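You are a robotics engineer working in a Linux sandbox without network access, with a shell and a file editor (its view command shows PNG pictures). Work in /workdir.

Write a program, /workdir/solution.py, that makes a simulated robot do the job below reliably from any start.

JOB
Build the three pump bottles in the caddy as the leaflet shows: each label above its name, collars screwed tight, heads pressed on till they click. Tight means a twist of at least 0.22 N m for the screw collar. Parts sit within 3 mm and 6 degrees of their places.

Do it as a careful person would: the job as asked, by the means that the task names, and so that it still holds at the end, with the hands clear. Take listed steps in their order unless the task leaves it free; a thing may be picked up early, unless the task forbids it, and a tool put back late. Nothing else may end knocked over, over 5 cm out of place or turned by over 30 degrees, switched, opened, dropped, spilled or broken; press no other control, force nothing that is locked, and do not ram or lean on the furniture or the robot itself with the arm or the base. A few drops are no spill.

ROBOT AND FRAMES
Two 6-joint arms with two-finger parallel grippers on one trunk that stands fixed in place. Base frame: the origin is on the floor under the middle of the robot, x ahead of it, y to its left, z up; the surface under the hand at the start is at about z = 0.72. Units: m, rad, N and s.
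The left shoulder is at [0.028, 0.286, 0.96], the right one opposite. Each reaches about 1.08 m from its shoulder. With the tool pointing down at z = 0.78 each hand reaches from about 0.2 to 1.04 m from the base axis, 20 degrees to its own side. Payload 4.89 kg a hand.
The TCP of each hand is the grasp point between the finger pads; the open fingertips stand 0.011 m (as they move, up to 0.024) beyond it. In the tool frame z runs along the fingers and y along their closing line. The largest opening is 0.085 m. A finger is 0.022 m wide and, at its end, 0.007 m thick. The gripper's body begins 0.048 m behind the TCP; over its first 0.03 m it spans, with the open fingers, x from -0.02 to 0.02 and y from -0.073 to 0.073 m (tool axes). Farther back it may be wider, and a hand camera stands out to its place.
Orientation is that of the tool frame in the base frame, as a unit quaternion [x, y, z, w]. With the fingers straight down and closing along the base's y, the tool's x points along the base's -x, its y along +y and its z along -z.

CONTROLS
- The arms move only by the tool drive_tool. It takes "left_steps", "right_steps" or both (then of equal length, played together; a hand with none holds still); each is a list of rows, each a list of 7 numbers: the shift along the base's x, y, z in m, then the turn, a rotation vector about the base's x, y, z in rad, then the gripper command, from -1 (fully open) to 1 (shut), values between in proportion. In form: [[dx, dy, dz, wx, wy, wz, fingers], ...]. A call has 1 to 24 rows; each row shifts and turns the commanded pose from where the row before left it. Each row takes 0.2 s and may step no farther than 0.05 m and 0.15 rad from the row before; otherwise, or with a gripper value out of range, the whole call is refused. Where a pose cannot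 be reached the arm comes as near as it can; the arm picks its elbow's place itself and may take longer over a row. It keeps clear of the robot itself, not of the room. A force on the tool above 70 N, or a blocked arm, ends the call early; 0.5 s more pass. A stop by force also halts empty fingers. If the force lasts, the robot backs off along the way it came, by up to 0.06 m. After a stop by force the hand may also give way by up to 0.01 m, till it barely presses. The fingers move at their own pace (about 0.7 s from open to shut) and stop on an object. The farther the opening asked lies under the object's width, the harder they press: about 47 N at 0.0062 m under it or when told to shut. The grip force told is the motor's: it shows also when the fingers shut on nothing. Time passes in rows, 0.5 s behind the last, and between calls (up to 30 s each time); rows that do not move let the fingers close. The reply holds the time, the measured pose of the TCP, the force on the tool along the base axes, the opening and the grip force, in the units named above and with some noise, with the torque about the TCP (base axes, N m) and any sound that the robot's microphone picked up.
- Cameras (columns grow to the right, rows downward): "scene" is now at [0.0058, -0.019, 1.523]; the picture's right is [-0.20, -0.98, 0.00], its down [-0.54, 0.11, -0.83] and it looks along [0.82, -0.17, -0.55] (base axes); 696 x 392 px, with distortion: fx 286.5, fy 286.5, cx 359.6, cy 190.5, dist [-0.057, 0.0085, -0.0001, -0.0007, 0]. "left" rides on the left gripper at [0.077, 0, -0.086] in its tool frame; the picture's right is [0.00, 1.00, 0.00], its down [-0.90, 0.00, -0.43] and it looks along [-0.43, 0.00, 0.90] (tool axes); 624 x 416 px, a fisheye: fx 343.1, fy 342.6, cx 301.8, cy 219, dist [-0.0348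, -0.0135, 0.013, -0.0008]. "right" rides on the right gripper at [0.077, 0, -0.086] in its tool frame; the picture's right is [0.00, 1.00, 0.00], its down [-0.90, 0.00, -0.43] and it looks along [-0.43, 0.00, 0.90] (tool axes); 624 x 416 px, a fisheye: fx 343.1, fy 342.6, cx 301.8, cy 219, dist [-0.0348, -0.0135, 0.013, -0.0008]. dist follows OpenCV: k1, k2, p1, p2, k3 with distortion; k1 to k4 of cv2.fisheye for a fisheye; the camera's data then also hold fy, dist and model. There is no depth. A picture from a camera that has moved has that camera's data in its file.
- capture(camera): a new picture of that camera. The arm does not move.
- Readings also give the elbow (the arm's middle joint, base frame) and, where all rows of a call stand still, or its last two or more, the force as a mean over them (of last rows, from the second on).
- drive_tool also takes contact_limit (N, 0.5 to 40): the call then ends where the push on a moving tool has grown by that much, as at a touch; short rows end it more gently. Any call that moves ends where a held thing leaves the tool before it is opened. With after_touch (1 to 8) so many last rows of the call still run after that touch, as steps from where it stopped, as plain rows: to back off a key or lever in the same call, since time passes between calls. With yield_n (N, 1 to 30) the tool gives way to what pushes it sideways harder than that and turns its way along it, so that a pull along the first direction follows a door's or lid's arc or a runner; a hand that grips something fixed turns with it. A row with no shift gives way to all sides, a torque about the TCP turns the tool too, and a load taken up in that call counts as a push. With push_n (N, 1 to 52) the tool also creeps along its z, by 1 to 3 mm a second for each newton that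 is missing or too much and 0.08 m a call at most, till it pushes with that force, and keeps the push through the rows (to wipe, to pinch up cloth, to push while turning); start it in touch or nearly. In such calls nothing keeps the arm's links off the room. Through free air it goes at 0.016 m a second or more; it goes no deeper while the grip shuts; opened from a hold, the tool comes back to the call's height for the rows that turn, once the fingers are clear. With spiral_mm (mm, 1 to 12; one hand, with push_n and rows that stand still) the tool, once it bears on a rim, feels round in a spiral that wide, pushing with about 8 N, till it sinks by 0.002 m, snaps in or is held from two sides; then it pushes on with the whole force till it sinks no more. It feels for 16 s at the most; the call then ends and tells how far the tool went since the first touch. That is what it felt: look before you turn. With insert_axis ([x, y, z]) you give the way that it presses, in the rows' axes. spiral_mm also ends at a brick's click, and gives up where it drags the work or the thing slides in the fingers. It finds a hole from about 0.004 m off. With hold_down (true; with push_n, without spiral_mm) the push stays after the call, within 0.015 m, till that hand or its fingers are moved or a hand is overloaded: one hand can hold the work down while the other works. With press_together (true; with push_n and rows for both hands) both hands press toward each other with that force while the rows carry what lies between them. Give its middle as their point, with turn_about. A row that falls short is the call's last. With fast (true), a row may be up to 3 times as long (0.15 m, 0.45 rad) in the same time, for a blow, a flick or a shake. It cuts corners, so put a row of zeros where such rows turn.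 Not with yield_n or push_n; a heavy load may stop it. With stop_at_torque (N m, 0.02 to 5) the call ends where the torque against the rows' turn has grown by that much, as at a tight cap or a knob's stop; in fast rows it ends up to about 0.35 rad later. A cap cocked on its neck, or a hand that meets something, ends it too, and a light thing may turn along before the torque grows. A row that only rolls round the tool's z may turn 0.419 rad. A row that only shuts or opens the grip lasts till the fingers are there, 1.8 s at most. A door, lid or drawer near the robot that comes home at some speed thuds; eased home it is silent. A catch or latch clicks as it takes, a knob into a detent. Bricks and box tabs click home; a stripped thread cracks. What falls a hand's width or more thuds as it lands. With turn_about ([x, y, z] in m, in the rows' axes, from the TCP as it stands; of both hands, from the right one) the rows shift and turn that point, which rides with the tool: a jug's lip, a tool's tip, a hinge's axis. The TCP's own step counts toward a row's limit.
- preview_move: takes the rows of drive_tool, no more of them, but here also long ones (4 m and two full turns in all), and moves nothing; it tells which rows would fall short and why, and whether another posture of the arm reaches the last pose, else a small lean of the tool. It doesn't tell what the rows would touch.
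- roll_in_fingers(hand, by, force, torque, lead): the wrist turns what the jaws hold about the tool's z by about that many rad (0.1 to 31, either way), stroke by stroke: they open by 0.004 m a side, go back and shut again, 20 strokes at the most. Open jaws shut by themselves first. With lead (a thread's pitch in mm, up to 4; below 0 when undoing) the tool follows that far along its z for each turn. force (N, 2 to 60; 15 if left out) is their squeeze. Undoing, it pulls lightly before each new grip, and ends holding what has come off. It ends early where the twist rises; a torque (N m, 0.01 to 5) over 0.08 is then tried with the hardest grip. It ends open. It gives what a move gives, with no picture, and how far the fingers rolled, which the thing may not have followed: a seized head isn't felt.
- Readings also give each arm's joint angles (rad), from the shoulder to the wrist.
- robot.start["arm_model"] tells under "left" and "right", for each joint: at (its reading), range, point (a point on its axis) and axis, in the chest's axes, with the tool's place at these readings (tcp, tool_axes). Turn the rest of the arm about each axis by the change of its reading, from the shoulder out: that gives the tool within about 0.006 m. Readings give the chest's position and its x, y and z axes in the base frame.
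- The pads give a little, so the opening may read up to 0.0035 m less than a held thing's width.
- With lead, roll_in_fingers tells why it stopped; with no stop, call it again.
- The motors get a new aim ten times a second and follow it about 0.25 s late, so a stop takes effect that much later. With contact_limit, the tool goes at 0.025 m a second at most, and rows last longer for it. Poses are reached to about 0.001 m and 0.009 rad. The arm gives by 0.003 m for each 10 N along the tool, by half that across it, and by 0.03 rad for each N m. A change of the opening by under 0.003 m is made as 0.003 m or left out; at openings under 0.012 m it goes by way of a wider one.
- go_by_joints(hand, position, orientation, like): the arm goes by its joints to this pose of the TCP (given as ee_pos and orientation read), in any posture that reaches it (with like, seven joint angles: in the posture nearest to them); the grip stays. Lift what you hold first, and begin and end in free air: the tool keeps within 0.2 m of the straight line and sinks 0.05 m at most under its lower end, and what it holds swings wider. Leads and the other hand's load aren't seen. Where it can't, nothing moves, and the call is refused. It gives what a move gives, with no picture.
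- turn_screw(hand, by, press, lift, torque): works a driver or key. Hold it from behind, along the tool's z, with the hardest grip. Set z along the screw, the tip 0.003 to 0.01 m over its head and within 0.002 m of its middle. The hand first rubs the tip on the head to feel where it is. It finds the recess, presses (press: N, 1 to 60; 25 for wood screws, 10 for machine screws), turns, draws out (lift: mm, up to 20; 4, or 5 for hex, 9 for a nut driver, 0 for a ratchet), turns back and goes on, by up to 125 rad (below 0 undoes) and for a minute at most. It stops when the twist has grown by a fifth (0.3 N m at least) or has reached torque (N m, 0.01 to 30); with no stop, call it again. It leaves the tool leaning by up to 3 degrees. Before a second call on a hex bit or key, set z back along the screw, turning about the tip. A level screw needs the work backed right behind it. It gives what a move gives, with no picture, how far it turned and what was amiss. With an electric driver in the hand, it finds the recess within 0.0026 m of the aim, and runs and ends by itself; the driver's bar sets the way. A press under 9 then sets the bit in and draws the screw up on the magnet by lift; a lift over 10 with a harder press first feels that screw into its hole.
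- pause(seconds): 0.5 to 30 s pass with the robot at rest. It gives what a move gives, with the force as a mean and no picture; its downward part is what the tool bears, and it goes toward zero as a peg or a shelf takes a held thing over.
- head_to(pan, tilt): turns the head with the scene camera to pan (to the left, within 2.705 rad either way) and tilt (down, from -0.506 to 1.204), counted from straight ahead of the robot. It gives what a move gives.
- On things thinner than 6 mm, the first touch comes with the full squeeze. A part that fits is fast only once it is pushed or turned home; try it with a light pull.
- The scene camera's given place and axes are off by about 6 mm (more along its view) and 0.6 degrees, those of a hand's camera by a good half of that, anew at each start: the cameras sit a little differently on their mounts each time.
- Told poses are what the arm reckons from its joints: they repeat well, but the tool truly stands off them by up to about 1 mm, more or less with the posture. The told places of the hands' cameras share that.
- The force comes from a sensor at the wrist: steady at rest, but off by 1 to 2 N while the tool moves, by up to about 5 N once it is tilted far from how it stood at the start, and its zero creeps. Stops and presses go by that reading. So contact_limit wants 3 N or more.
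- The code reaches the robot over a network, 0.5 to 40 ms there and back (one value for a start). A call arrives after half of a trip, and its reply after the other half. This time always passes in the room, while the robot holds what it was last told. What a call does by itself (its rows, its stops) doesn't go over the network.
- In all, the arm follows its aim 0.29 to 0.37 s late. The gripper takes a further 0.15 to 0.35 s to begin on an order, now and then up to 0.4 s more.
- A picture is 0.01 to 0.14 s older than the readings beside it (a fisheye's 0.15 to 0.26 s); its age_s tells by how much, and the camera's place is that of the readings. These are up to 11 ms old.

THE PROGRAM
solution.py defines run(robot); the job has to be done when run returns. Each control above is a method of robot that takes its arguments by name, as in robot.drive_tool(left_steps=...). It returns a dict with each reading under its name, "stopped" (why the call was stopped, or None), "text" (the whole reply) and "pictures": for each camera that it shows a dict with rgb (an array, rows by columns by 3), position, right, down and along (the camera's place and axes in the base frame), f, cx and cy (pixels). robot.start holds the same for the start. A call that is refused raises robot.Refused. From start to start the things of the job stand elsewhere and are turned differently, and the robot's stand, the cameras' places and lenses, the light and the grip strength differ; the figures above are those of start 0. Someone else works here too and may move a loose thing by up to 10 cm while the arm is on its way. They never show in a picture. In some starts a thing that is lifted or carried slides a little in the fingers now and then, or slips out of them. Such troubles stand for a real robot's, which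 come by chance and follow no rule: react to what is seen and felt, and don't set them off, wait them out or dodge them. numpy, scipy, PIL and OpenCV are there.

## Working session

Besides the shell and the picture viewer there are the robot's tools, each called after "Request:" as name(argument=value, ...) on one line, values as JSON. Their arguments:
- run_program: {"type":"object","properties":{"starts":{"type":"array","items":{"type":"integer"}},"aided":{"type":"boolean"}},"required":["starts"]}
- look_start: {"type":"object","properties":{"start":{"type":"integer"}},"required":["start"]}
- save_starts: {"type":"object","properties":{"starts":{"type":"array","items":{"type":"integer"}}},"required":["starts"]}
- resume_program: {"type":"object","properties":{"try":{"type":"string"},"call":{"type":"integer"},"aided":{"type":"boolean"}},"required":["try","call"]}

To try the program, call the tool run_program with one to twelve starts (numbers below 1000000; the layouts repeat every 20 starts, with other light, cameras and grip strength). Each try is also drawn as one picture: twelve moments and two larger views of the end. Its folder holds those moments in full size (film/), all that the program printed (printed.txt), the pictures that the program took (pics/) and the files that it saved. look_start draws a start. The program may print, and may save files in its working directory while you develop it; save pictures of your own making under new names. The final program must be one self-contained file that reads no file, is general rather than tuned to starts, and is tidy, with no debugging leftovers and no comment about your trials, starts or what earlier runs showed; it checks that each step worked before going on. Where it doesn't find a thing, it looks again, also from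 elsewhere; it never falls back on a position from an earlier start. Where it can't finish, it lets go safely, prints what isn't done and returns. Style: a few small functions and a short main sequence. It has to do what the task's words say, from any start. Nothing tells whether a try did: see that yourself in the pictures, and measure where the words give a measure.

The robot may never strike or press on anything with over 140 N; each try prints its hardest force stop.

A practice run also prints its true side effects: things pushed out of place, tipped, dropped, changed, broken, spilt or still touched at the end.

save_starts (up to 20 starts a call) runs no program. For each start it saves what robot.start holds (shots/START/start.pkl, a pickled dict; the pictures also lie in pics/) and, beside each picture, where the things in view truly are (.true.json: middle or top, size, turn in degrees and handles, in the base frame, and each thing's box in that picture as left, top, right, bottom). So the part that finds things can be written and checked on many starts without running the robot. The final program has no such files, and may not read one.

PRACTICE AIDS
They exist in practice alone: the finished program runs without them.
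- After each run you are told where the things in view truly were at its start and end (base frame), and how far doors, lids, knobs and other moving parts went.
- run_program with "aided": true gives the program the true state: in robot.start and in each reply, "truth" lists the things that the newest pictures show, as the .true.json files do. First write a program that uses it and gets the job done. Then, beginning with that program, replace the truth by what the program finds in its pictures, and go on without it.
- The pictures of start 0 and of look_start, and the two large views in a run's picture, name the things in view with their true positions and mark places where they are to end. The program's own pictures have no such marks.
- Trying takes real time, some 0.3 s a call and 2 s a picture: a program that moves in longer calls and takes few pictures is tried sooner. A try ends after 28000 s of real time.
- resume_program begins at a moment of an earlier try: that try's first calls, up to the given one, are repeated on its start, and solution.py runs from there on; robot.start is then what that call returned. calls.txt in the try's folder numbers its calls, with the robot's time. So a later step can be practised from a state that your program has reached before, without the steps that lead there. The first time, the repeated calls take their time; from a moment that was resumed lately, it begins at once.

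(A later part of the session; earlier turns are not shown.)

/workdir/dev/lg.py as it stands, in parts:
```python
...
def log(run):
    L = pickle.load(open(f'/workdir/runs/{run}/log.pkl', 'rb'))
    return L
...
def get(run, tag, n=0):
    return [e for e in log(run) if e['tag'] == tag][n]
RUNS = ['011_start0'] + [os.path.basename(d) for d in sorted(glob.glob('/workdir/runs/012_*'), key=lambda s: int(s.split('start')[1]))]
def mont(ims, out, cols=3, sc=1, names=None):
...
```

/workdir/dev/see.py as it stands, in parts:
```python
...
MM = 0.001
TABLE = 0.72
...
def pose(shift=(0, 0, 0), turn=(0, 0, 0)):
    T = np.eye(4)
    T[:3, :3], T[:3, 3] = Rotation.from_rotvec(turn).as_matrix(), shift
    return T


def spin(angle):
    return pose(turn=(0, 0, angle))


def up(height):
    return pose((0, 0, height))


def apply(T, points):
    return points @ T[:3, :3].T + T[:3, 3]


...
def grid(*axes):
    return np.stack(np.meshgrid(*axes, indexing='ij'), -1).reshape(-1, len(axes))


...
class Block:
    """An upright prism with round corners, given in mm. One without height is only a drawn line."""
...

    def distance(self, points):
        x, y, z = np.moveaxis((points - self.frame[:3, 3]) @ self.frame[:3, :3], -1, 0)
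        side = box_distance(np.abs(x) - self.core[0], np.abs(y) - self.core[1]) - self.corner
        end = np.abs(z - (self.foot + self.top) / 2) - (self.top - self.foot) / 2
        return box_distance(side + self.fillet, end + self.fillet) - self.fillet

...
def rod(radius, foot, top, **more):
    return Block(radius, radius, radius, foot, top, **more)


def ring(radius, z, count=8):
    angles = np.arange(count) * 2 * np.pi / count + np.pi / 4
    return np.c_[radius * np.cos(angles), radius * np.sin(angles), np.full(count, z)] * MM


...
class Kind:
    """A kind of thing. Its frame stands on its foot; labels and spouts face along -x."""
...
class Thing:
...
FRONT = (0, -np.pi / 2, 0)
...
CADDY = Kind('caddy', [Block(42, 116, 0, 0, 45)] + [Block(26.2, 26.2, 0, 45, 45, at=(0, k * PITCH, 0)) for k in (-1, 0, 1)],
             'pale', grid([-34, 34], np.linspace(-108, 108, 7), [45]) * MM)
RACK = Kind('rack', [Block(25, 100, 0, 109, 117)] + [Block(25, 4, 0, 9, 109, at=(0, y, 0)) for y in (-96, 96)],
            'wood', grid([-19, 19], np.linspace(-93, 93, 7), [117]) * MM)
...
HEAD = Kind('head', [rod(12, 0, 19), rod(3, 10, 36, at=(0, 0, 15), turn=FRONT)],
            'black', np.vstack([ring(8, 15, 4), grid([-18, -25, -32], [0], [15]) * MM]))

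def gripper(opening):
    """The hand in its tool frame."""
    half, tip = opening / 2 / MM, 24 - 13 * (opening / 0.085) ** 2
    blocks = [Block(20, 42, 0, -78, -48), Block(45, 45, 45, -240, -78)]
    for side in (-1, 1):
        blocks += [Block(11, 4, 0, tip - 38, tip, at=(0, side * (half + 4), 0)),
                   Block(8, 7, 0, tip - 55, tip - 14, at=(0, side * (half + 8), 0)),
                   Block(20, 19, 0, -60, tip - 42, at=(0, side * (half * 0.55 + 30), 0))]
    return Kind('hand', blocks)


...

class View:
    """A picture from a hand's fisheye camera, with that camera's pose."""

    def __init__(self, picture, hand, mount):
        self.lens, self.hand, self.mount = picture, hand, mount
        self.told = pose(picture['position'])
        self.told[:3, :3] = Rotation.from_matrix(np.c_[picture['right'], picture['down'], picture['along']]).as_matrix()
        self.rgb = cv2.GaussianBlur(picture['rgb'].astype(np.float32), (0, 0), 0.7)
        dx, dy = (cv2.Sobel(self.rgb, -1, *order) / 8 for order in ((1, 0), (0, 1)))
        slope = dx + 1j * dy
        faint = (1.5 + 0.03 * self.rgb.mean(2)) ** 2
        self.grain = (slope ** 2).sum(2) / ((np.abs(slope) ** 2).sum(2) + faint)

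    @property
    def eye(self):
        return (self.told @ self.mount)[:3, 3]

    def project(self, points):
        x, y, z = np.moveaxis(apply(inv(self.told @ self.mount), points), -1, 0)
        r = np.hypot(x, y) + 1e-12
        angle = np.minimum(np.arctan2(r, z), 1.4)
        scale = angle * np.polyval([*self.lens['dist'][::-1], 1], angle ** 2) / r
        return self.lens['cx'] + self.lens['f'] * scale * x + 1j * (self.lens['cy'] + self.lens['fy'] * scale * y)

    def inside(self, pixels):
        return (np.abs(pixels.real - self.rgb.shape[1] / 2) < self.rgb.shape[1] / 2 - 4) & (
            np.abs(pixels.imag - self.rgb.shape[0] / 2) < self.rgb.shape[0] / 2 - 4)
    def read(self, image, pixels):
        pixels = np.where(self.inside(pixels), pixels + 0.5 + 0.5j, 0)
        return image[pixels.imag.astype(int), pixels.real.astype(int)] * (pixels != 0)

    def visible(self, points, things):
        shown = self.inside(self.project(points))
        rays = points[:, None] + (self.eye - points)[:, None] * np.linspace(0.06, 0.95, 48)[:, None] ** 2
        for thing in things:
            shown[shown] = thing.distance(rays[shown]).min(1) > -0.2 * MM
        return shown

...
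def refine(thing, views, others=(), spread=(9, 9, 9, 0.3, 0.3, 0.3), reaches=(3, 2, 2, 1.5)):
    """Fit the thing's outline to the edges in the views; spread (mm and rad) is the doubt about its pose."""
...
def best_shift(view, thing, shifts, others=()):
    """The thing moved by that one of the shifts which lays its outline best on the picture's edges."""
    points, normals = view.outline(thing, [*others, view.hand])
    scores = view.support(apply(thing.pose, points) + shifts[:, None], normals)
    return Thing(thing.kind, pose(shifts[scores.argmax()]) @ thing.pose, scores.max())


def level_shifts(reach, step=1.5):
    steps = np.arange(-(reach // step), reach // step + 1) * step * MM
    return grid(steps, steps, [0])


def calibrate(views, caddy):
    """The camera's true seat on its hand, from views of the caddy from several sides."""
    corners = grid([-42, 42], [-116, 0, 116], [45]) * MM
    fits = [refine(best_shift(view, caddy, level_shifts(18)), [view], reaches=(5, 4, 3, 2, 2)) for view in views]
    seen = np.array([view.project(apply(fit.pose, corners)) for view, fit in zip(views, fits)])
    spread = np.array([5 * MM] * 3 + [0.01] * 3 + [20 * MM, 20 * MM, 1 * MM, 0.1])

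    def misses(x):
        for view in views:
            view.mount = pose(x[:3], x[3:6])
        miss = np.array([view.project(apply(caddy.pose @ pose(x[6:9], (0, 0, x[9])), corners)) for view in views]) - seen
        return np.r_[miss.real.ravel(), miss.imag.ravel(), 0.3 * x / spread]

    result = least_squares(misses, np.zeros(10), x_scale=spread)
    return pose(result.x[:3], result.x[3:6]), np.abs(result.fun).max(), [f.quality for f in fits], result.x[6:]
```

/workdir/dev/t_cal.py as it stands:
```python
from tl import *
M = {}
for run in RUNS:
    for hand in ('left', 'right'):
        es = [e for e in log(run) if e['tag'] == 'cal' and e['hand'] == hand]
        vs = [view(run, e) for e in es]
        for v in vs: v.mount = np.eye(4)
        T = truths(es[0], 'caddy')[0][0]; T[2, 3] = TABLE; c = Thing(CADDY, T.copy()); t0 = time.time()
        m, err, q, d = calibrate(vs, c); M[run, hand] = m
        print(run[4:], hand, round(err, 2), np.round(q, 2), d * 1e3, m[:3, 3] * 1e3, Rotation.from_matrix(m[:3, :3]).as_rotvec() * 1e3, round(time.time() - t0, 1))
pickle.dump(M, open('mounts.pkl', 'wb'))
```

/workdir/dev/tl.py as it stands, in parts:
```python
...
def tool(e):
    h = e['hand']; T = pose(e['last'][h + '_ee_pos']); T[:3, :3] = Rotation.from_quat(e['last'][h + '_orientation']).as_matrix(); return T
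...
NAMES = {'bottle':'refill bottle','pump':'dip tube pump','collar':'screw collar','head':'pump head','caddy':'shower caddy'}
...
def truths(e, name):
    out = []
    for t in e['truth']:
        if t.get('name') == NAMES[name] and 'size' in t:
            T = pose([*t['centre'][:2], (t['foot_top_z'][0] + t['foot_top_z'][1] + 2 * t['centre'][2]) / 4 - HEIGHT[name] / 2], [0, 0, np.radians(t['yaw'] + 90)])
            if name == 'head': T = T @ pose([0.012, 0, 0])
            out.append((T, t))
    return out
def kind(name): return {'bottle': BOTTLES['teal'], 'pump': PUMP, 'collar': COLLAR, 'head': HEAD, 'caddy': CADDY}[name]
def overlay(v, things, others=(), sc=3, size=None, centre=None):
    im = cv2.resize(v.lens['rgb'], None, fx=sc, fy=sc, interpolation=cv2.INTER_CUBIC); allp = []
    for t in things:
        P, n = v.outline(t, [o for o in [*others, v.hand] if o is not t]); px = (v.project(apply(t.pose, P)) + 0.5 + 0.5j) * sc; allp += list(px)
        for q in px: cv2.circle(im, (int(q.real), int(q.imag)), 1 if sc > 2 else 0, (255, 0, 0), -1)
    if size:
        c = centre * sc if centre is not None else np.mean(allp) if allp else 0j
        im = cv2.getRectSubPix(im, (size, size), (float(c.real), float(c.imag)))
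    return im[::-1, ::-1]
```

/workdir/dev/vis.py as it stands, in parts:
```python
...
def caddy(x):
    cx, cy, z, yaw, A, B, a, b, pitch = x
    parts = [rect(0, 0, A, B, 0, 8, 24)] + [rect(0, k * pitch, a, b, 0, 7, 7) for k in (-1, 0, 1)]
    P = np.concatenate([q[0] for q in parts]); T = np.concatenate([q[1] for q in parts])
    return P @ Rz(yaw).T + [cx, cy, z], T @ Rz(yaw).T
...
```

View /workdir/pics/m.png

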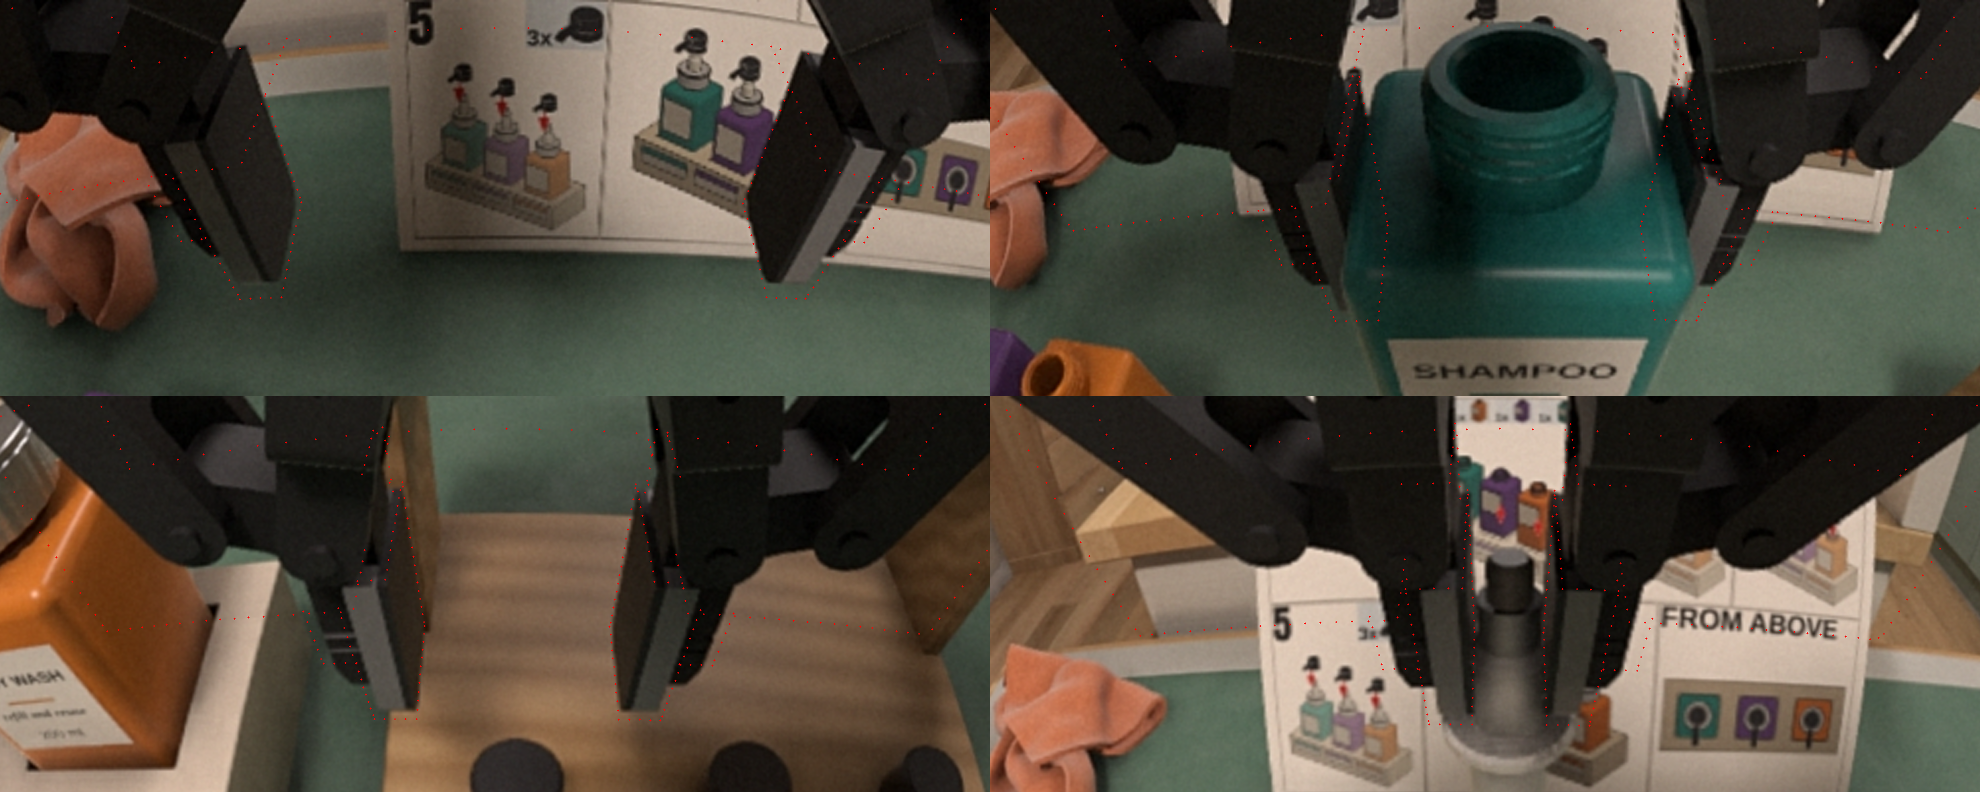

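```bash
cd /workdir/dev; python - <<'EOF'
s = open('see.py').read()
s = s[:s.index('def calibrate(')] + '''def calibrate(views, caddy):
    """Give the views their camera's true seat on the hand; they show the caddy from several sides, the last one aslant."""
    corners = grid([-42, 42], [-116, 0, 116], [45]) * MM
    spread = np.array([5 * MM] * 3 + [0.01] * 3 + [20 * MM, 20 * MM, 1 * MM, 0.1])
    placed = lambda x: caddy.pose @ pose(x[6:9], (0, 0, x[9]))

    def misses(x):
        for view in views:
            view.mount = pose(x[:3], x[3:6])
        miss = np.array([view.project(apply(placed(x), corners)) for view in used]) - seen
        return np.r_[miss.real.ravel(), miss.imag.ravel(), 0.3 * x / spread]

    x = np.zeros(10)
    for used, reach in ((views[:-1], 18), (views, 0)):
        fits = [refine(best_shift(view, Thing(CADDY, placed(x)), level_shifts(reach)), [view], reaches=(4, 3, 2, 2)) for view in used]
        seen = np.array([view.project(apply(fit.pose, corners)) for view, fit in zip(used, fits)])
        x = least_squares(misses, x, x_scale=spread).x
    return views[0].mount, np.abs(misses(x)).max(), [f.quality for f in fits], x[6:]
'''
s = s.replace("Block(20, 19, 0, -60, tip - 42,", "Block(20, 19, 0, -60, tip - 47,")
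open('see.py', 'w').write(s)
EOF
python t_cal.py | awk '{print $1,$2,$3,$4,$5,$6,$7}' | paste - - - ; cat > t_ov.py <<'EOF'
from tl import *
ims = []; names = []
run = '012_start7'
for tag in ('bottle1_hover', 'bottle1_at', 'bottle1_target', 'pump1_hover', 'pump1_at', 'pump1_target', 'collar1_hover', 'collar1_at', 'collar1_target', 'head1_hover', 'head1_at', 'head1_target'):
    e = get(run, tag); v = view(run, e); name = re.match('[a-z]+', tag)[0]
    T = min(truths(e, name), key=lambda t: np.linalg.norm((t[0] - tool(e))[:2, 3]))[0]
    t = refine(Thing(kind(name), T), [v], spread=(1, 1, 0.5, 0.01, 0.01, 0.02))
    sc = 2 if name == 'bottle' else 3 if name == 'pump' else 5
    ims.append(overlay(v, [t], sc=sc, size=520)); names.append(f'{tag} {t.quality:.2f} {(t.pose - T)[:3, 3] * 1e3}')
mont(ims, '../pics/m.png', 4, 0.92, names)
EOF
sed -i 's/cv2.circle(im, (int(q.real), int(q.imag)), 1 if sc > 2 else 0/cv2.circle(im, (int(q.real), int(q.imag)), 1 if sc > 1 else 0/' tl.py; python t_ov.py
```

```text
start0 left 0.44 [0.83 0.78 0.8 0.82]	start0 right 0.31 [0.87 0.86 0.87 0.77]	start1 left 0.51 [0.89 0.84 0.83 0.82]
start1 right 0.41 [0.89 0.85 0.85 0.76]	start2 left 0.43 [0.89 0.84 0.83 0.8	start2 right 0.55 [0.88 0.83 0.83 0.8
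start3 left 0.56 [0.89 0.82 0.81 0.8	start3 right 0.32 [0.91 0.83 0.85 0.77]	start4 left 0.68 [0.86 0.86 0.82 0.8
start4 right 0.45 [0.88 0.81 0.81 0.77]	start5 left 0.35 [0.9 0.82 0.83 0.75]	start5 right 0.55 [0.88 0.82 0.82 0.76]
start7 left 0.37 [0.89 0.83 0.84 0.84]	start7 right 0.38 [0.89 0.85 0.85 0.77]	start8 left 0.48 [0.88 0.83 0.83 0.79]
start8 right 0.5 [0.88 0.83 0.8 0.8	start10 left 0.44 [0.87 0.84 0.83 0.81]	start10 right 0.27 [0.91 0.87 0.82 0.81]
start12 left 0.31 [0.88 0.83 0.83 0.81]	start12 right 0.56 [0.9 0.83 0.85 0.82]	start15 left 0.58 [0.84 0.8 0.76 0.75]
start15 right 0.74 [0.9 0.82 0.85 0.78]	start16 left 0.5 [0.89 0.84 0.84 0.82]	start16 right 0.4 [0.89 0.83 0.84 0.8
start19 left 0.45 [0.87 0.84 0.83 0.8	start19 right 0.46 [0.88 0.83 0.82 0.81]	
```

View /workdir/pics/m.png

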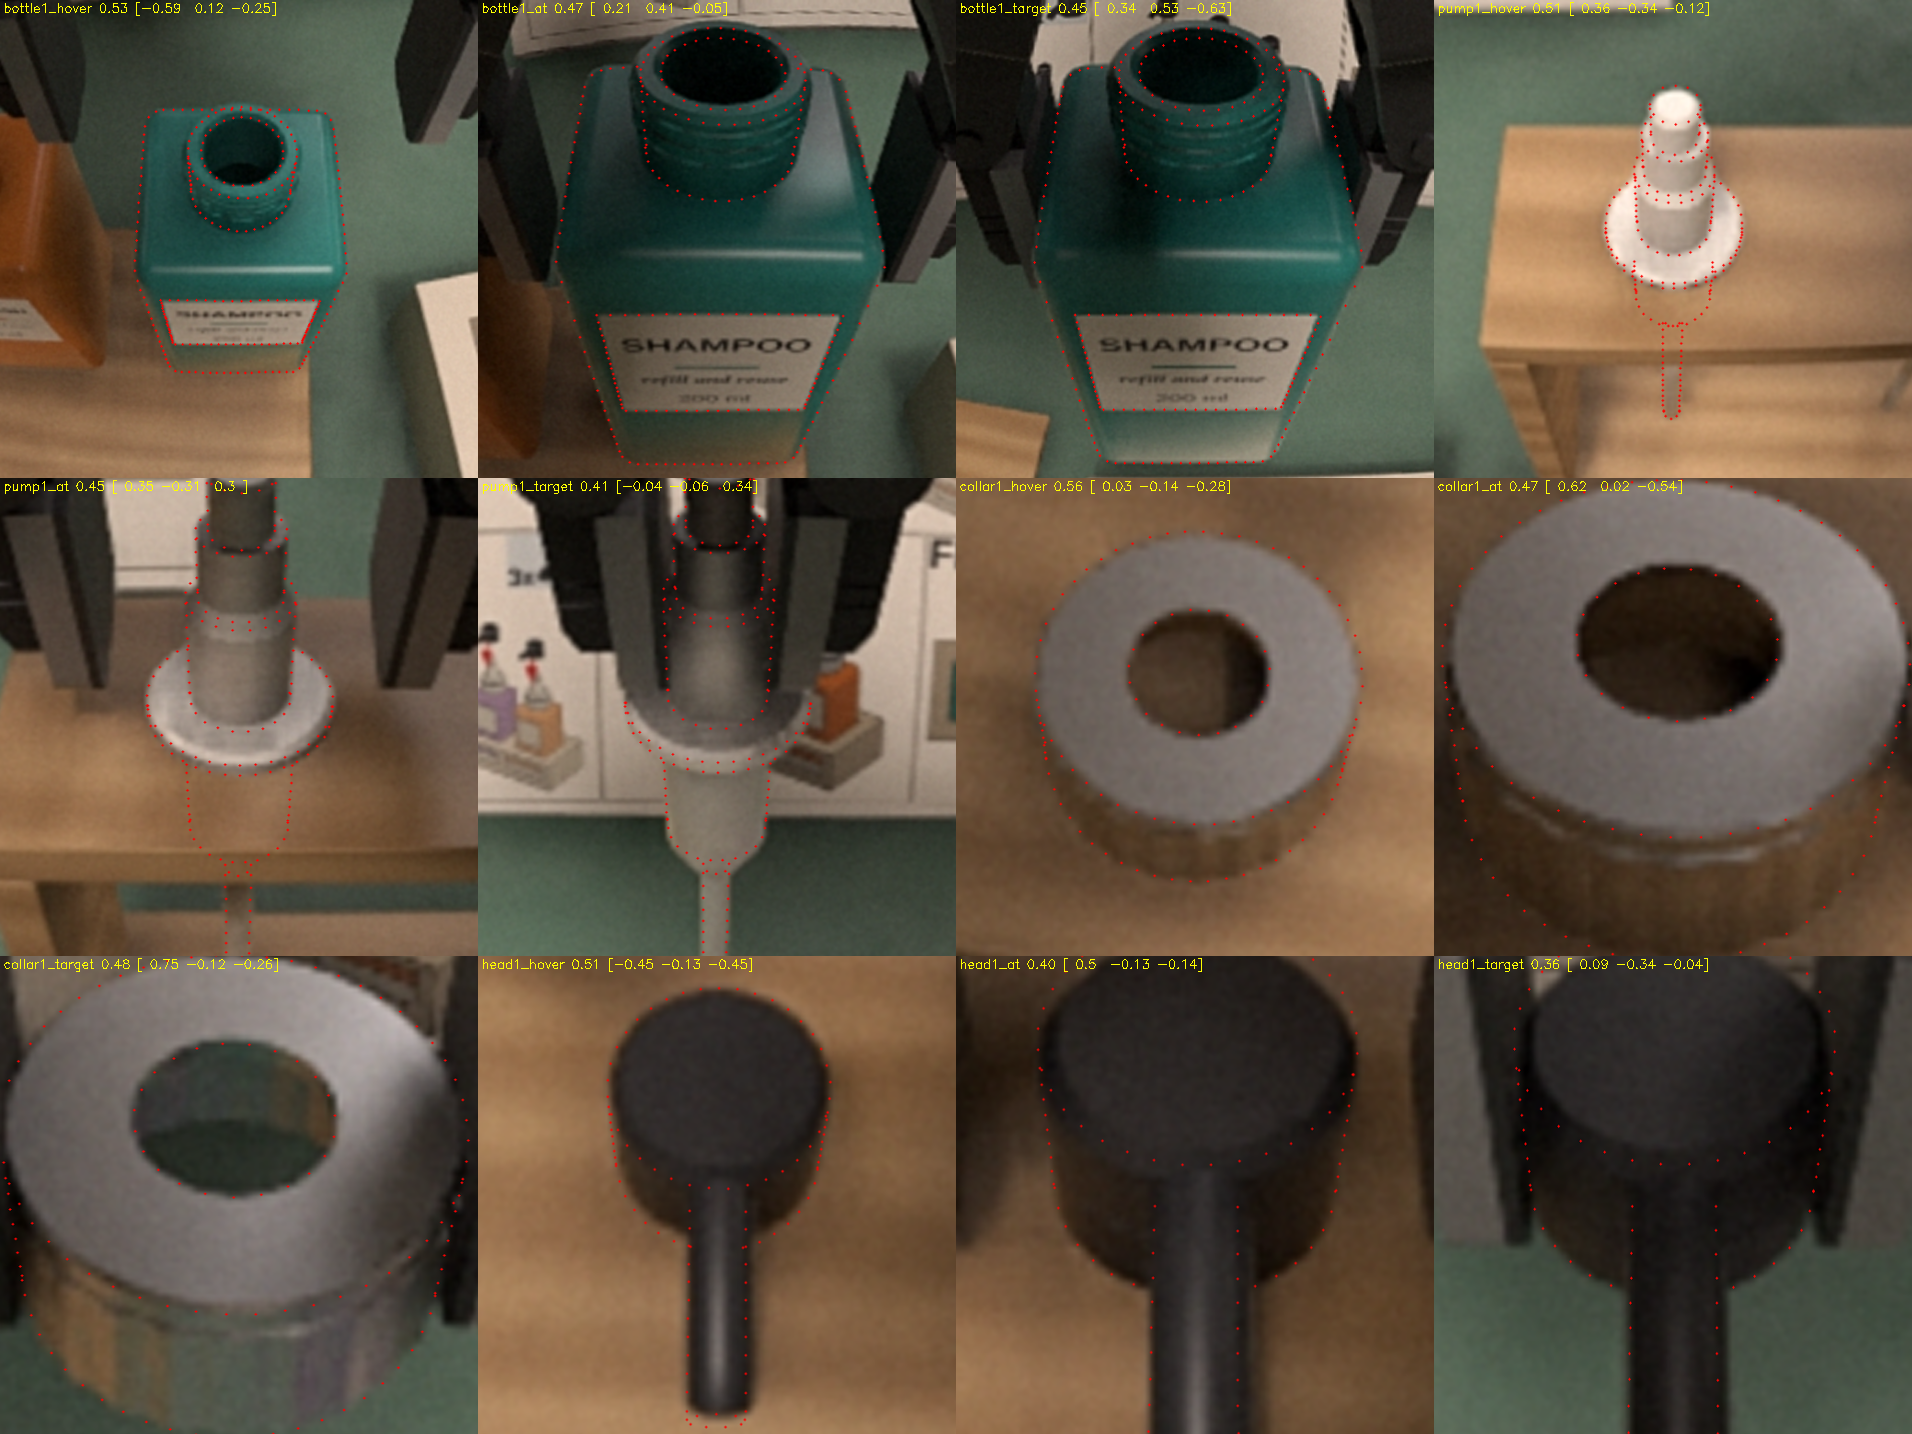

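```bash
cd /workdir/dev; cat > t_ov.py <<'EOF'
from tl import *
ims = []; names = []
run = '012_start7'
e = get(run, 'head1_at'); v = view(run, e)
hs = sorted(truths(e, 'head'), key=lambda t: -t[0][1, 3])
ims.append(overlay(v, [Thing(HEAD, hs[1][0])], sc=5, size=600))
e = get(run, 'head0_open'); v = view(run, e)
hs = sorted(truths(e, 'head'), key=lambda t: -t[0][1, 3])
ims.append(overlay(v, [Thing(HEAD, hs[0][0])], sc=4, size=600))
e = [e for e in log(run) if e['tag'] == 'cal' and e['hand'] == 'right'][1]; v = view(run, e)
hs = sorted(truths(e, 'head'), key=lambda t: -t[0][1, 3])
ims.append(overlay(v, [Thing(HEAD, hs[0][0])], sc=8, size=600))
for e in (get(run, 'side'), get(run, 'collar-1_over'), [e for e in log(run) if e['tag'] == 'cal' and e['hand'] == 'right'][3]):
    v = view(run, e); T = sorted(truths(get(run, 'side'), 'pump'), key=lambda t: -t[0][1, 3])[1][0]; T[2, 3] = TABLE
    ims.append(overlay(v, [Thing(RACK, T)], sc=2, size=600))
mont(ims, '../pics/m.png', 3, 1)
EOF
python t_ov.py
```

```text
(no output)
```

View /workdir/pics/m.png

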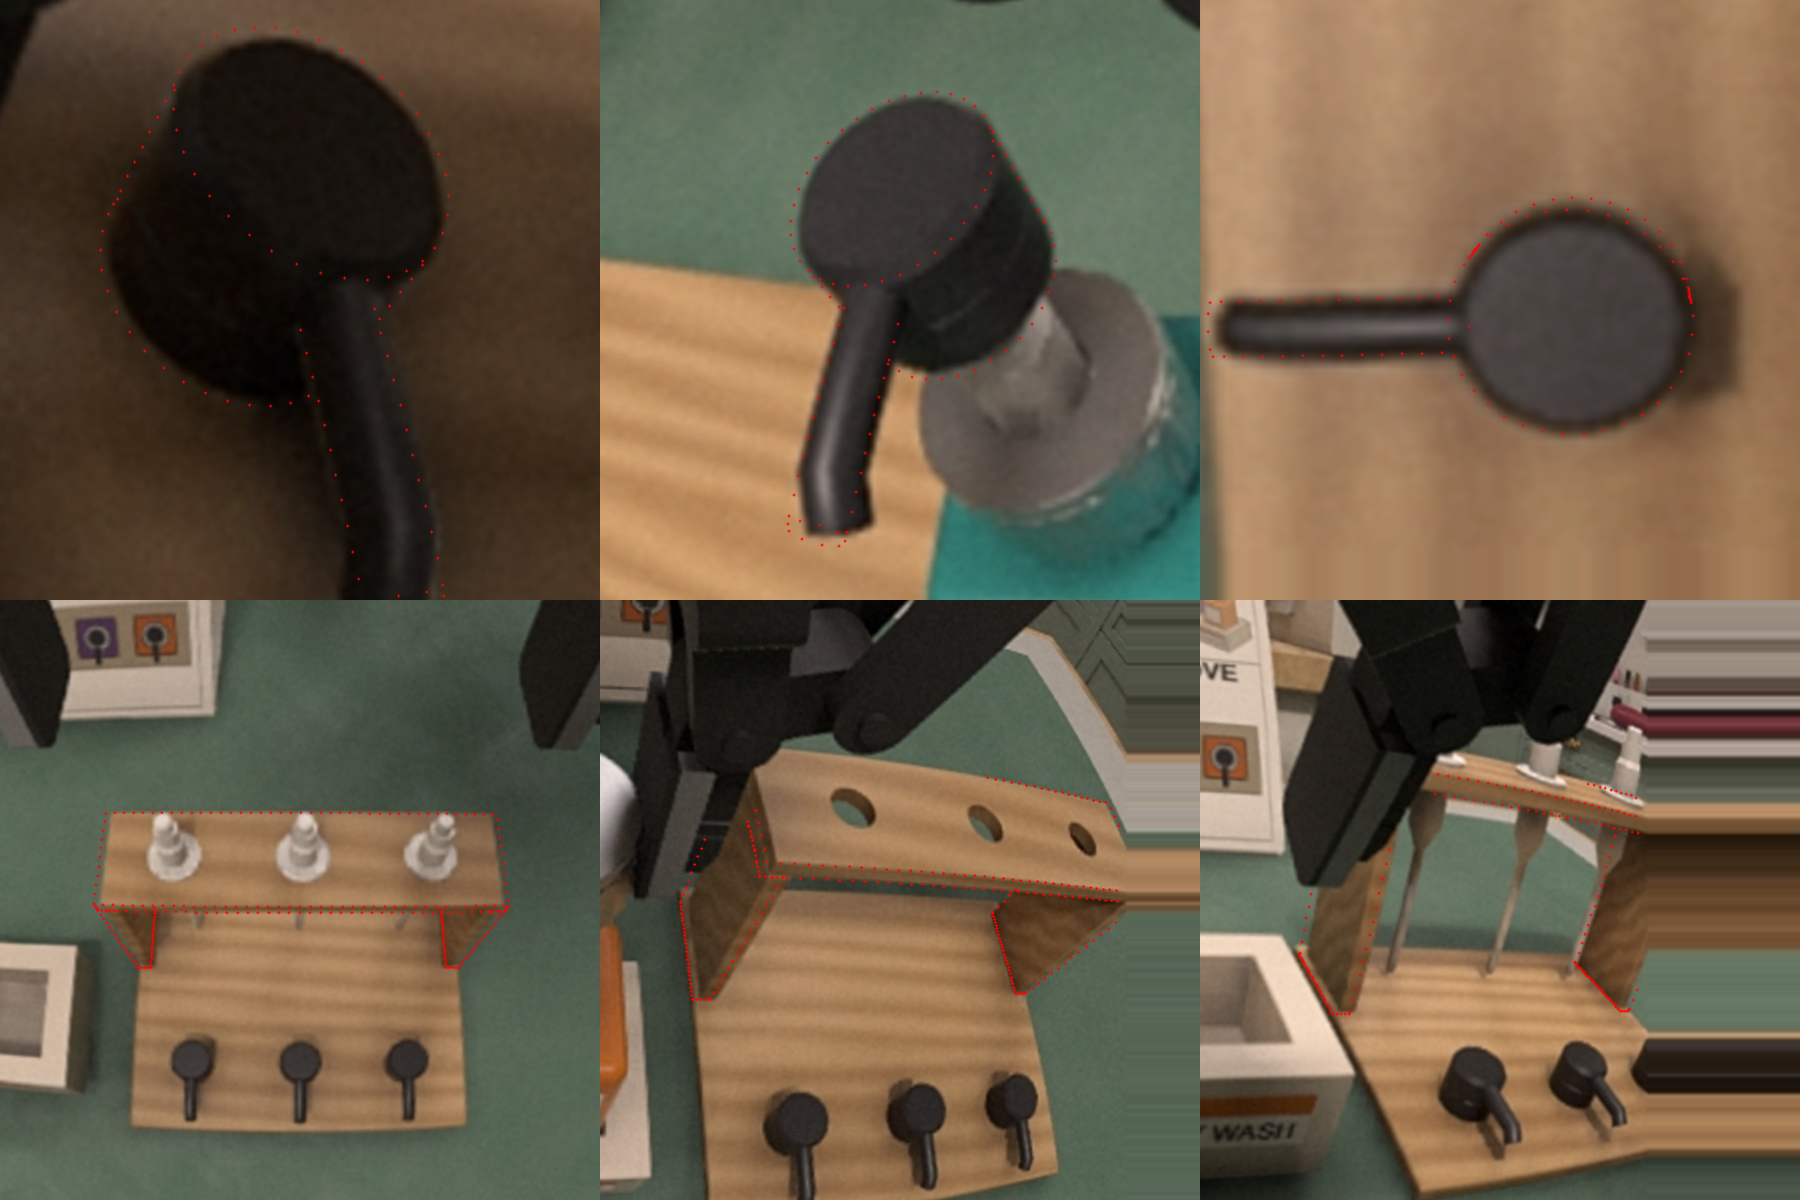

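```bash
cd /workdir/dev; cat > t_dim.py <<'EOF'
from tl import *
import sys
def B_bottle(p): return Kind('b', [Block(p['h'], p['h'], p['c'], 0, p['sh'], fillet=p['f']), rod(p['nr'], p['sh'], 113, fillet=p['nf']), rod(p['nt'], 113, 113), rod(p['hole'], 113, 113), Block(p['lh'], p['lw'], 0, p['h'], p['h'], at=(0, 0, p['lz']), turn=FRONT)])
def B_pump(p): return Kind('p', [rod(p['t'], 0, 63), rod(p['b'], p['bz'], 102), rod(p['fr'], 102, p['fz']), rod(p['r1'], p['fz'], p['z1']), rod(p['r2'], p['z1'], p['z2']), rod(p['r3'], p['z2'], 140)])
def B_collar(p): return Kind('c', [rod(p['r'], 0, 18, fillet=p['f']), rod(p['rt'], 18, 18), rod(p['hole'], 18, 18)])
def B_head(p): return Kind('h', [rod(p['r'], 0, p['top'], fillet=p['f']), rod(p['rt'], p['top'], p['top']), rod(p['rs'], 10, p['L'], at=(0, 0, p['zs']), turn=(0, -np.pi / 2 - p['sl'] / 30, 0), fillet=0.01),
    rod(p['rs2'], 0, p['L2'], at=(-p['L'], 0, p['zs'] - p['L'] * p['sl'] / 30), turn=(0, -np.pi / 2 - p['a'] / 5, 0))])
def B_rack(p): return Kind('r', [Block(p['hx'], p['hy'], 0, p['z0'], 117)] + [Block(p['hx'], p['w'], 0, 9, p['z0'], at=(0, s * (p['hy'] - p['w']), 0)) for s in (-1, 1)] + [Block(80, 100, 0, 0, 9, at=(p['bx'], 0, 0))] + [rod(p['hole'], 117, 117, at=(0, y, 0)) for y in (-62, 0, 62)])
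CFG = {'bottle': (B_bottle, dict(h=25, c=5, sh=97, f=4, nr=13, nf=1, nt=12, hole=9, lh=20.5, lw=19.5, lz=64.5)),
 'pump': (B_pump, dict(t=2.25, b=8, bz=75, fr=13, fz=104, r1=7, z1=119.5, r2=5.5, z2=132, r3=4)),
 'collar': (B_collar, dict(r=17.4, f=0.6, rt=17, hole=7.5)),
 'head': (B_head, dict(r=12, top=19, f=1, rt=10.7, rs=3.3, L=29, zs=15, sl=0, rs2=3, L2=6, a=3)),
 'rack': (B_rack, dict(hx=25, hy=97, z0=111, w=4, bx=-45, hole=8.5))}
for name in sys.argv[1:]:
    build, p = CFG[name]; data = []
    for run in ('012_start7', '012_start1', '012_start12', '011_start0', '012_start8'):
        if name == 'rack':
            T = sorted(truths(get(run, 'side'), 'pump'), key=lambda t: -t[0][1, 3])[1][0]; T[2, 3] = TABLE
            data += [(T, [view(run, t) for t in ('head1_look', 'head-1_look', 'collar-1_over')], [])]; continue
        for k in ('1', '0'):
            e = get(run, f'{name}{k}_hover'); ts = sorted(truths(e, name), key=lambda t: np.linalg.norm((t[0] - tool(e))[:2, 3]))
            for T, t in ts[:2 if name in ('head', 'collar') else 1]:
                if t['tilt'] == 0 and T[2, 3] < 0.74: T[2, 3] = 0.735 if name == 'pump' else 0.729; data.append((T, [view(run, e), view(run, f'{name}{k}_at'), view(run, f'{name}{k}_look')], []))
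            if name == 'pump':
                e = get(run, f'{name}{k}_target'); T = min(truths(e, name), key=lambda t: np.linalg.norm((t[0] - tool(e))[:2, 3]) - t[0][2, 3])[0]; data.append((T, [view(run, e)], []))
    K = build(p); data = [(refine(Thing(K, T), vs, spread=(1, 1, .2, .01, .01, .05)).pose, vs, o) for T, vs, o in data][:14]
    def f(p):
        K = build(p); return np.mean([refine(Thing(K, T), vs, spread=(1, 1, .2, .01, .01, .05), reaches=(2,)).quality for T, vs, o in data])
    best = f(p); print(name, len(data), round(best, 3), flush=True)
    for step in (1, 0.5, 0.25):
        for k in p:
            for s in (step, -step):
                while True:
                    q = dict(p); q[k] = p[k] + s * (0.4 if k in ('t', 'b', 'r1', 'r2', 'r3', 'fr', 'r', 'rt', 'hole', 'rs', 'rs2', 'nr', 'nt', 'h') else 1)
                    if k in ('f', 'nf') and q[k] <= 0.05: break
                    v = f(q)
                    if v <= best + 0.0005: break
                    best, p = v, q
    print(name, round(best, 3), {k: round(v, 2) for k, v in p.items()}, flush=True)
EOF
export OMP_NUM_THREADS=1 OPENBLAS_NUM_THREADS=1; (timeout 560 python t_dim.py bottle head > d1.txt 2>&1 &) ; timeout 560 python t_dim.py collar pump rack > d2.txt 2>&1; sleep 20; cat d1.txt d2.txt
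```

```text
bottle 10 0.494
bottle 0.548 {'h': 25, 'c': 6.0, 'sh': 97.25, 'f': 5.25, 'nr': 13.1, 'nf': 1, 'nt': 12.2, 'hole': 8.8, 'lh': 20.25, 'lw': 19.25, 'lz': 64.0}
head 14 0.541
head 0.635 {'r': 11.8, 'top': 18.5, 'f': 1, 'rt': 11.7, 'rs': 3.5, 'L': 29, 'zs': 14.75, 'sl': -0.25, 'rs2': 3.4, 'L2': 6, 'a': 3}
collar 14 0.588
collar 0.607 {'r': 17.1, 'f': 0.6, 'rt': 16.8, 'hole': 7.5}
pump 14 0.434
pump 0.478 {'t': 2.65, 'b': 8.2, 'bz': 73, 'fr': 13, 'fz': 104.25, 'r1': 7, 'z1': 120.75, 'r2': 5.4, 'z2': 132.5, 'r3': 4}
rack 5 0.659
rack 0.711 {'hx': 25, 'hy': 97, 'z0': 109.75, 'w': 3.75, 'bx': -45, 'hole': 8.7}
```

```bash
cd /workdir/dev; python - <<'EOF'
s = open('see.py').read()
a = s.index("RACK = Kind("); b = s.index("def gripper(")
s = s[:a] + '''RACK = Kind('pump board', [Block(80, 100, 0, 0, 9, at=(-45, 0, 0)), Block(25, 97, 0, 110, 117)]
            + [Block(25, 3.8, 0, 9, 110, at=(0, y, 0)) for y in (-93.2, 93.2)] + [rod(8.7, 117, 117, at=(0, y, 0)) for y in (-62, 0, 62)],
            'wood', grid([-19, 19], np.linspace(-90, 90, 7), [117]) * MM)
BOTTLES = {colour: Kind(colour + ' bottle', [Block(25, 25, 6, 0, 97.3, fillet=5), rod(13.1, 97, 113, fillet=1), rod(12.2, 113, 113),
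                                             rod(8.8, 113, 113), Block(20.3, 19.3, 0, 25, 25, at=(0, 0, 64), turn=FRONT)],
                        colour, ring(24, 95, 4))
           for colour in ('teal', 'purple', 'orange')}
PUMP = Kind('pump', [rod(2.6, 0, 63), rod(8.2, 73, 102), rod(13, 102, 104.2), rod(7, 104, 120.7), rod(5.4, 120, 132.5), rod(4, 132, 140)],
            'pale', np.vstack([ring(9, 104), ring(3, 120, 4), ring(0, 135, 1)]))
COLLAR = Kind('collar', [rod(17, 0, 18), rod(7.5, 18, 18)], 'grey', ring(12.5, 18))
HEAD = Kind('head', [rod(11.8, 0, 18.6), rod(3.5, 10, 29, at=(0, 0, 15), turn=FRONT, fillet=0.01),
                     rod(3.4, 0, 6, at=(-29, 0, 15), turn=(0, -2.17, 0))],
            'black', np.vstack([ring(8, 15, 4), grid([-17, -23, -29], [0], [15]) * MM]))


''' + s[b:]
open('see.py', 'w').write(s)
EOF
cat > t_col.py <<'EOF'
from tl import *
import collections
D = collections.defaultdict(list)
for run in RUNS:
    for e in log(run):
        if not (e['tag'] in ('survey', 'side') or e['tag'].endswith(('1_look', '0_hover'))): continue
        v = view(run, e); hsv = cv2.cvtColor(v.rgb / 255, cv2.COLOR_RGB2HSV)
        def add(key, P, others=()):
            ok = v.visible(P + [0, 0, 0.001], [v.hand, *others]); px = v.project(P)[ok]
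            if ok.all(): D[key].append(np.median(hsv[px.imag.round().astype(int), px.real.round().astype(int)], 0))
        things = [Thing(kind(n), T) for n in ('bottle', 'caddy') for T, t in truths(e, n)]
        for name in NAMES:
            for T, t in truths(e, name):
                if np.linalg.norm((T - tool(e))[:2, 3]) > 0.2 or (name in ('collar', 'head') and T[2, 3] > .75): continue
                add(name, apply(T, kind(name).spots), things if name in ('caddy', 'collar') else [])
        for t in e['truth']:
            if t.get('name') == 'pump board' and np.linalg.norm(np.array(t['centre'][:2]) - tool(e)[:2, 3]) < 0.2:
                add('wood', apply(pose([t['centre'][0] + .045, t['centre'][1], TABLE]), RACK.spots)); add('board', np.array([[t['centre'][0] - .015, t['centre'][1] + y, .729] for y in (-.03, 0, .03)]))
            if t.get('name') == 'bottle board' and np.linalg.norm(np.array(t['centre'][:2]) - tool(e)[:2, 3]) < 0.2:
                add('mat', np.array([[t['centre'][0] - .12, t['centre'][1] + y, .72] for y in (-.03, 0, .03)]))
b = np.array(D.pop('bottle')); D['teal'] = b[(b[:, 0] > 100) & (b[:, 0] < 220)]; D['purple'] = b[b[:, 0] > 220]; D['orange'] = b[b[:, 0] < 100]
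for k, a in D.items():
    a = np.array(a); print(k.ljust(7), len(a), *[np.percentile(a[:, i], [0, 3, 50, 97, 100]).round(2 if i else 0) for i in range(3)])
EOF
python t_col.py
```

```text
collar  217 [ 11.  19.  39. 320. 343.] [0.   0.   0.1  0.23 0.31] [0.28 0.37 0.6  1.   1.  ]
caddy   17 [28. 29. 39. 45. 46.] [0.14 0.14 0.17 0.22 0.22] [0.71 0.74 0.83 0.97 1.  ]
mat     62 [ 92.  94. 125. 143. 145.] [0.13 0.15 0.18 0.24 0.24] [0.36 0.39 0.49 0.66 0.72]
pump    167 [25. 27. 38. 52. 57.] [0.04 0.06 0.14 0.25 0.29] [0.34 0.44 0.69 0.94 1.  ]
head    162 [  9.  15.  32. 299. 335.] [0.02 0.02 0.12 0.24 0.37] [0.1  0.13 0.23 0.34 0.37]
wood    52 [29. 29. 32. 34. 34.] [0.37 0.39 0.44 0.52 0.52] [0.58 0.61 0.68 0.89 0.98]
board   90 [28. 28. 32. 34. 34.] [0.33 0.38 0.45 0.51 0.53] [0.46 0.52 0.62 0.86 0.98]
teal    58 [160. 161. 171. 177. 178.] [0.4  0.43 0.55 0.61 0.62] [0.31 0.39 0.53 0.71 0.76]
purple  79 [274. 276. 283. 299. 300.] [0.31 0.35 0.43 0.47 0.48] [0.29 0.35 0.48 0.65 0.79]
orange  84 [23. 24. 26. 28. 29.] [0.67 0.72 0.78 0.82 0.83] [0.53 0.59 0.78 1.   1.  ]
```

```bash
cd /workdir/dev; python - <<'EOF'
s = open('see.py').read()
s = s.replace("'grey', ring(12.5, 18))", "'pale', ring(12.5, 18))")
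s = s.replace('''    def visible(self''', '''    def painted(self, colour):
        """Where the picture has one of the colours."""
        hue, saturation, value = cv2.split(cv2.cvtColor(self.rgb / 255, cv2.COLOR_RGB2HSV))
        green = (self.rgb[..., 1] - self.rgb[..., ::2].max(2)) > 0.04 * self.rgb[..., 1] + 1
        return np.all([(low <= channel) & (channel <= high) for channel, (low, high) in zip((hue, saturation, value), COLOURS[colour])]
                      + [~green | (colour == 'teal')], axis=0)

    def visible(self''')
s = s.replace('''class View:''', '''COLOURS = {  # ranges of hue, saturation and value
    'teal': ((150, 200), (0.33, 1), (0.12, 1)), 'purple': ((250, 325), (0.22, 1), (0.12, 1)), 'orange': ((10, 40), (0.6, 1), (0.2, 1)),
    'wood': ((18, 46), (0.28, 0.62), (0.3, 1)), 'pale': ((0, 360), (0, 0.33), (0.25, 1)), 'black': ((0, 360), (0, 0.5), (0, 0.42))}


class View:''')
s = s.replace('''def calibrate(''', '''def search(view, kind, rests, places, others=(), most=6):
    """The best fits of a kind in a view, trying each of its resting poses at each of the places."""
    painted, guesses = view.painted(kind.colour), []
    for rest in rests:
        spots = apply(rest, kind.spots)
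        likely = places[view.read(painted, view.project(places + spots[0])) | view.read(painted, view.project(places + spots[-1]))]
        likely = likely[view.read(painted, view.project(likely[:, None] + spots)).mean(1) > 0.7]
        tiles = np.round(likely / (40 * MM))
        for tile in np.unique(tiles, axis=0):
            near = likely[(tiles == tile).all(1)]
            guesses.append(best_shift(view, Thing(kind, pose(near[0]) @ rest), near - near[0]))
    guesses = distinct(guesses, 8 * MM)[:2 * most]
    return distinct([refine(guess, [view], others, (4, 4, 4, 0.03, 0.03, 0.1), (4, 3, 2, 1.5)) for guess in guesses], 20 * MM)[:most]


def distinct(things, apart):
    """The things from best to worst, without those that stand too near a better one."""
    kept = []
    for thing in sorted(things, key=lambda t: -t.quality):
        if all(np.linalg.norm(thing.middle[:2] - other.middle[:2]) > apart for other in kept):
            kept.append(thing)
    return kept


def calibrate(''')
s = s.replace('''    def distance(self, points):
        local''', '''    @property
    def middle(self):
        return apply(self.pose, self.kind.spots).mean(0)

    def distance(self, points):
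        local''')
open('see.py', 'w').write(s)
EOF
cat > t_search.py <<'EOF'
from tl import *
import sys
def area(v, reach=0.32):
    A = v.told; c = A[:3, 3] + A[:3, 2] * (TABLE - A[2, 3]) / A[2, 2]
    return level_shifts(reach * 1000, 2.5) + [c[0] - 0.05, c[1], 0]
yaws = lambda a, n: [spin(y) for y in np.linspace(-a, a, n)]
for run in RUNS[int(sys.argv[1])::2]:
    out = []
    for e, items in ((get(run, 'survey'), [('caddy', CADDY, TABLE, yaws(0.5, 21))]), (get(run, 'side'), [('rack', RACK, TABLE, yaws(0.5, 21)), ('pump', PUMP, .735, yaws(0, 1)), ('head', HEAD, .729, yaws(2.95, 20))]),
                     (get(run, 'side', 1), [('collar', COLLAR, .729, yaws(0, 1))] + [('bottle', b, .729, yaws(0.6, 7)) for b in BOTTLES.values()])):
        v = view(run, e)
        if e['tag'] == 'survey': v.mount = np.eye(4)
        for name, K, z, rests in items:
            t0 = time.time(); r = search(v, K, [up(z) @ x for x in rests], area(v), most=5 if name in ('pump', 'head', 'collar') else 2)
            tr = [T for T, _ in truths(e, name)] if name != 'rack' else [sorted(truths(e, 'pump'), key=lambda t: -t[0][1, 3])[1][0]]
            err = [min(np.linalg.norm((t.pose - T)[:2, 3]) for T in tr) * 1e3 for t in r]
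            out.append(f"{K.name[:4]} " + ' '.join(f"{t.quality*100:.0f}" + (f"/{d:.0f}" if d < 12 else "X") for t, d in zip(r, err)) + f" {time.time()-t0:.0f}s")
    print(run[9:].ljust(2), '|'.join(out), flush=True)
EOF
export OMP_NUM_THREADS=1 OPENBLAS_NUM_THREADS=1; python t_search.py 0 > d1.txt 2>&1 & python t_search.py 1 > d2.txt 2>&1; wait; cat d1.txt d2.txt
```

```text
0  cadd 84/7 58X 8s|pump 61/1 43X 7s|pump 56/1 52/1 52X 49/1 31X 2s|head 76/1 72/1 63/1 57X 41X 7s|coll 91X 89/1 81/1 80/1 50X 1s|teal 69/1 0s|purp 67/1 25X 0s|oran 67/1 28X 0s
2  cadd 87/4 60X 8s|pump 63/2 39X 8s|pump 61/3 61/2 56/3 39X 39X 1s|head 91X 83/1 80/1 76/1 52X 5s|coll 93/0 86/2 75/3 68X 56X 1s|teal 68/1 0s|purp 60/1 24X 0s|oran 69/1 25X 0s
4  cadd 84/9 60X 4s|pump 66/2 35X 12s|pump 60/3 58/2 58/2 38X 37X 1s|head 79/1 74X 72/2 64/1 30X 6s|coll 88/2 80/3 69/1 67X 47X 1s|teal 70/0 0s|purp 65/1 0s|oran 72/1 31X 0s
7  cadd 82/4 56X 10s|pump 61/1 44X 8s|pump 57/2 57/2 56/2 32X 30X 1s|head 77/0 68/1 63/0 46X 35X 7s|coll 89/1 88/1 76/1 45X 43X 1s|teal 66/1 0s|purp 60/1 23X 0s|oran 69/1 29X 0s
10 cadd 84/6 59X 8s|pump 60/1 39X 6s|pump 57/2 57/3 55/2 45X 33X 1s|head 93X 80/0 78/0 74/0 0X 6s|coll 88/3 81/3 81/3 44X 41X 1s|teal 69/2 24X 0s|purp 64/2 0s|oran 71/2 31X 0s
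15 cadd 82/2 53X 8s|pump 62/2 37X 9s|pump 58/2 54/2 52/3 38X 34X 1s|head 81/1 77/1 73X 66/1 63X 4s|coll 87/3 80/1 69/4 57X 47X 1s|teal 65/1 0s|purp 56/3 26X 0s|oran 64/2 28X 0s
19 cadd 82/4 58X 8s|pump 66/1 46X 6s|pump 79X 58/2 57/2 56/2 42X 2s|head 94X 77/1 69/1 0X 0X 6s|coll 94/1 85/2 76X 73/0 44X 1s|teal 68/2 20X 0s|purp 64/1 0s|oran 70/1 26X 0s
1  cadd 82/3 53X 8s|pump 64/1 46X 6s|pump 56/2 55/2 54/2 54X 29X 2s|head 92X 79/0 76/0 73/1 52X 5s|coll 86/0 83/1 79/1 38X 33X 1s|teal 66/1 0s|purp 59/2 20X 0s|oran 64/1 27X 0s
3  cadd 85/6 61X 8s|pump 66/1 42X 6s|pump 58/3 57/2 54/3 36X 35X 2s|head 77/1 77/1 71/1 45X 37X 4s|coll 85/3 79/2 79X 74/1 56X 1s|teal 71/2 0s|purp 61/1 27X 0s|oran 68/2 30X 0s
5  cadd 74/5 53X 13s|pump 61/1 38X 8s|pump 56/2 55/2 55/4 33X 32X 1s|head 97X 78/0 76/0 63/1 55X 6s|coll 84/1 79/2 70/1 50X 48X 1s|teal 62/1 0s|purp 53/0 20X 0s|oran 64/0 17X 0s
8  cadd 81/9 55X 5s|pump 67/2 43X 10s|pump 58/1 55/3 53/3 38X 34X 1s|head 83X 75X 74/1 65/1 60/1 6s|coll 82/3 77X 71/3 71/3 45X 1s|teal 65/2 0s|purp 58/2 0s|oran 63/3 28X 0s
12 cadd 80/6 53X 7s|pump 62/1 39X 8s|pump 56/2 56/2 55/2 32X 31X 1s|head 90X 80/1 78/1 73/1 46X 5s|coll 98X 96X 87/1 76/1 74/1 1s|teal 67/1 29X 0s|purp 62/1 28X 0s|oran 71/1 24X 0s
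16 cadd 83/4 56X 8s|pump 62/1 43X 6s|pump 60/2 57/2 55/2 34X 29X 1s|head 91X 87X 38X 5s|coll 89/1 85X 79/1 44X 39X 1s|teal 65/0 26X 0s|purp 57/1 26X 0s|oran 66/0 28X 0s
```

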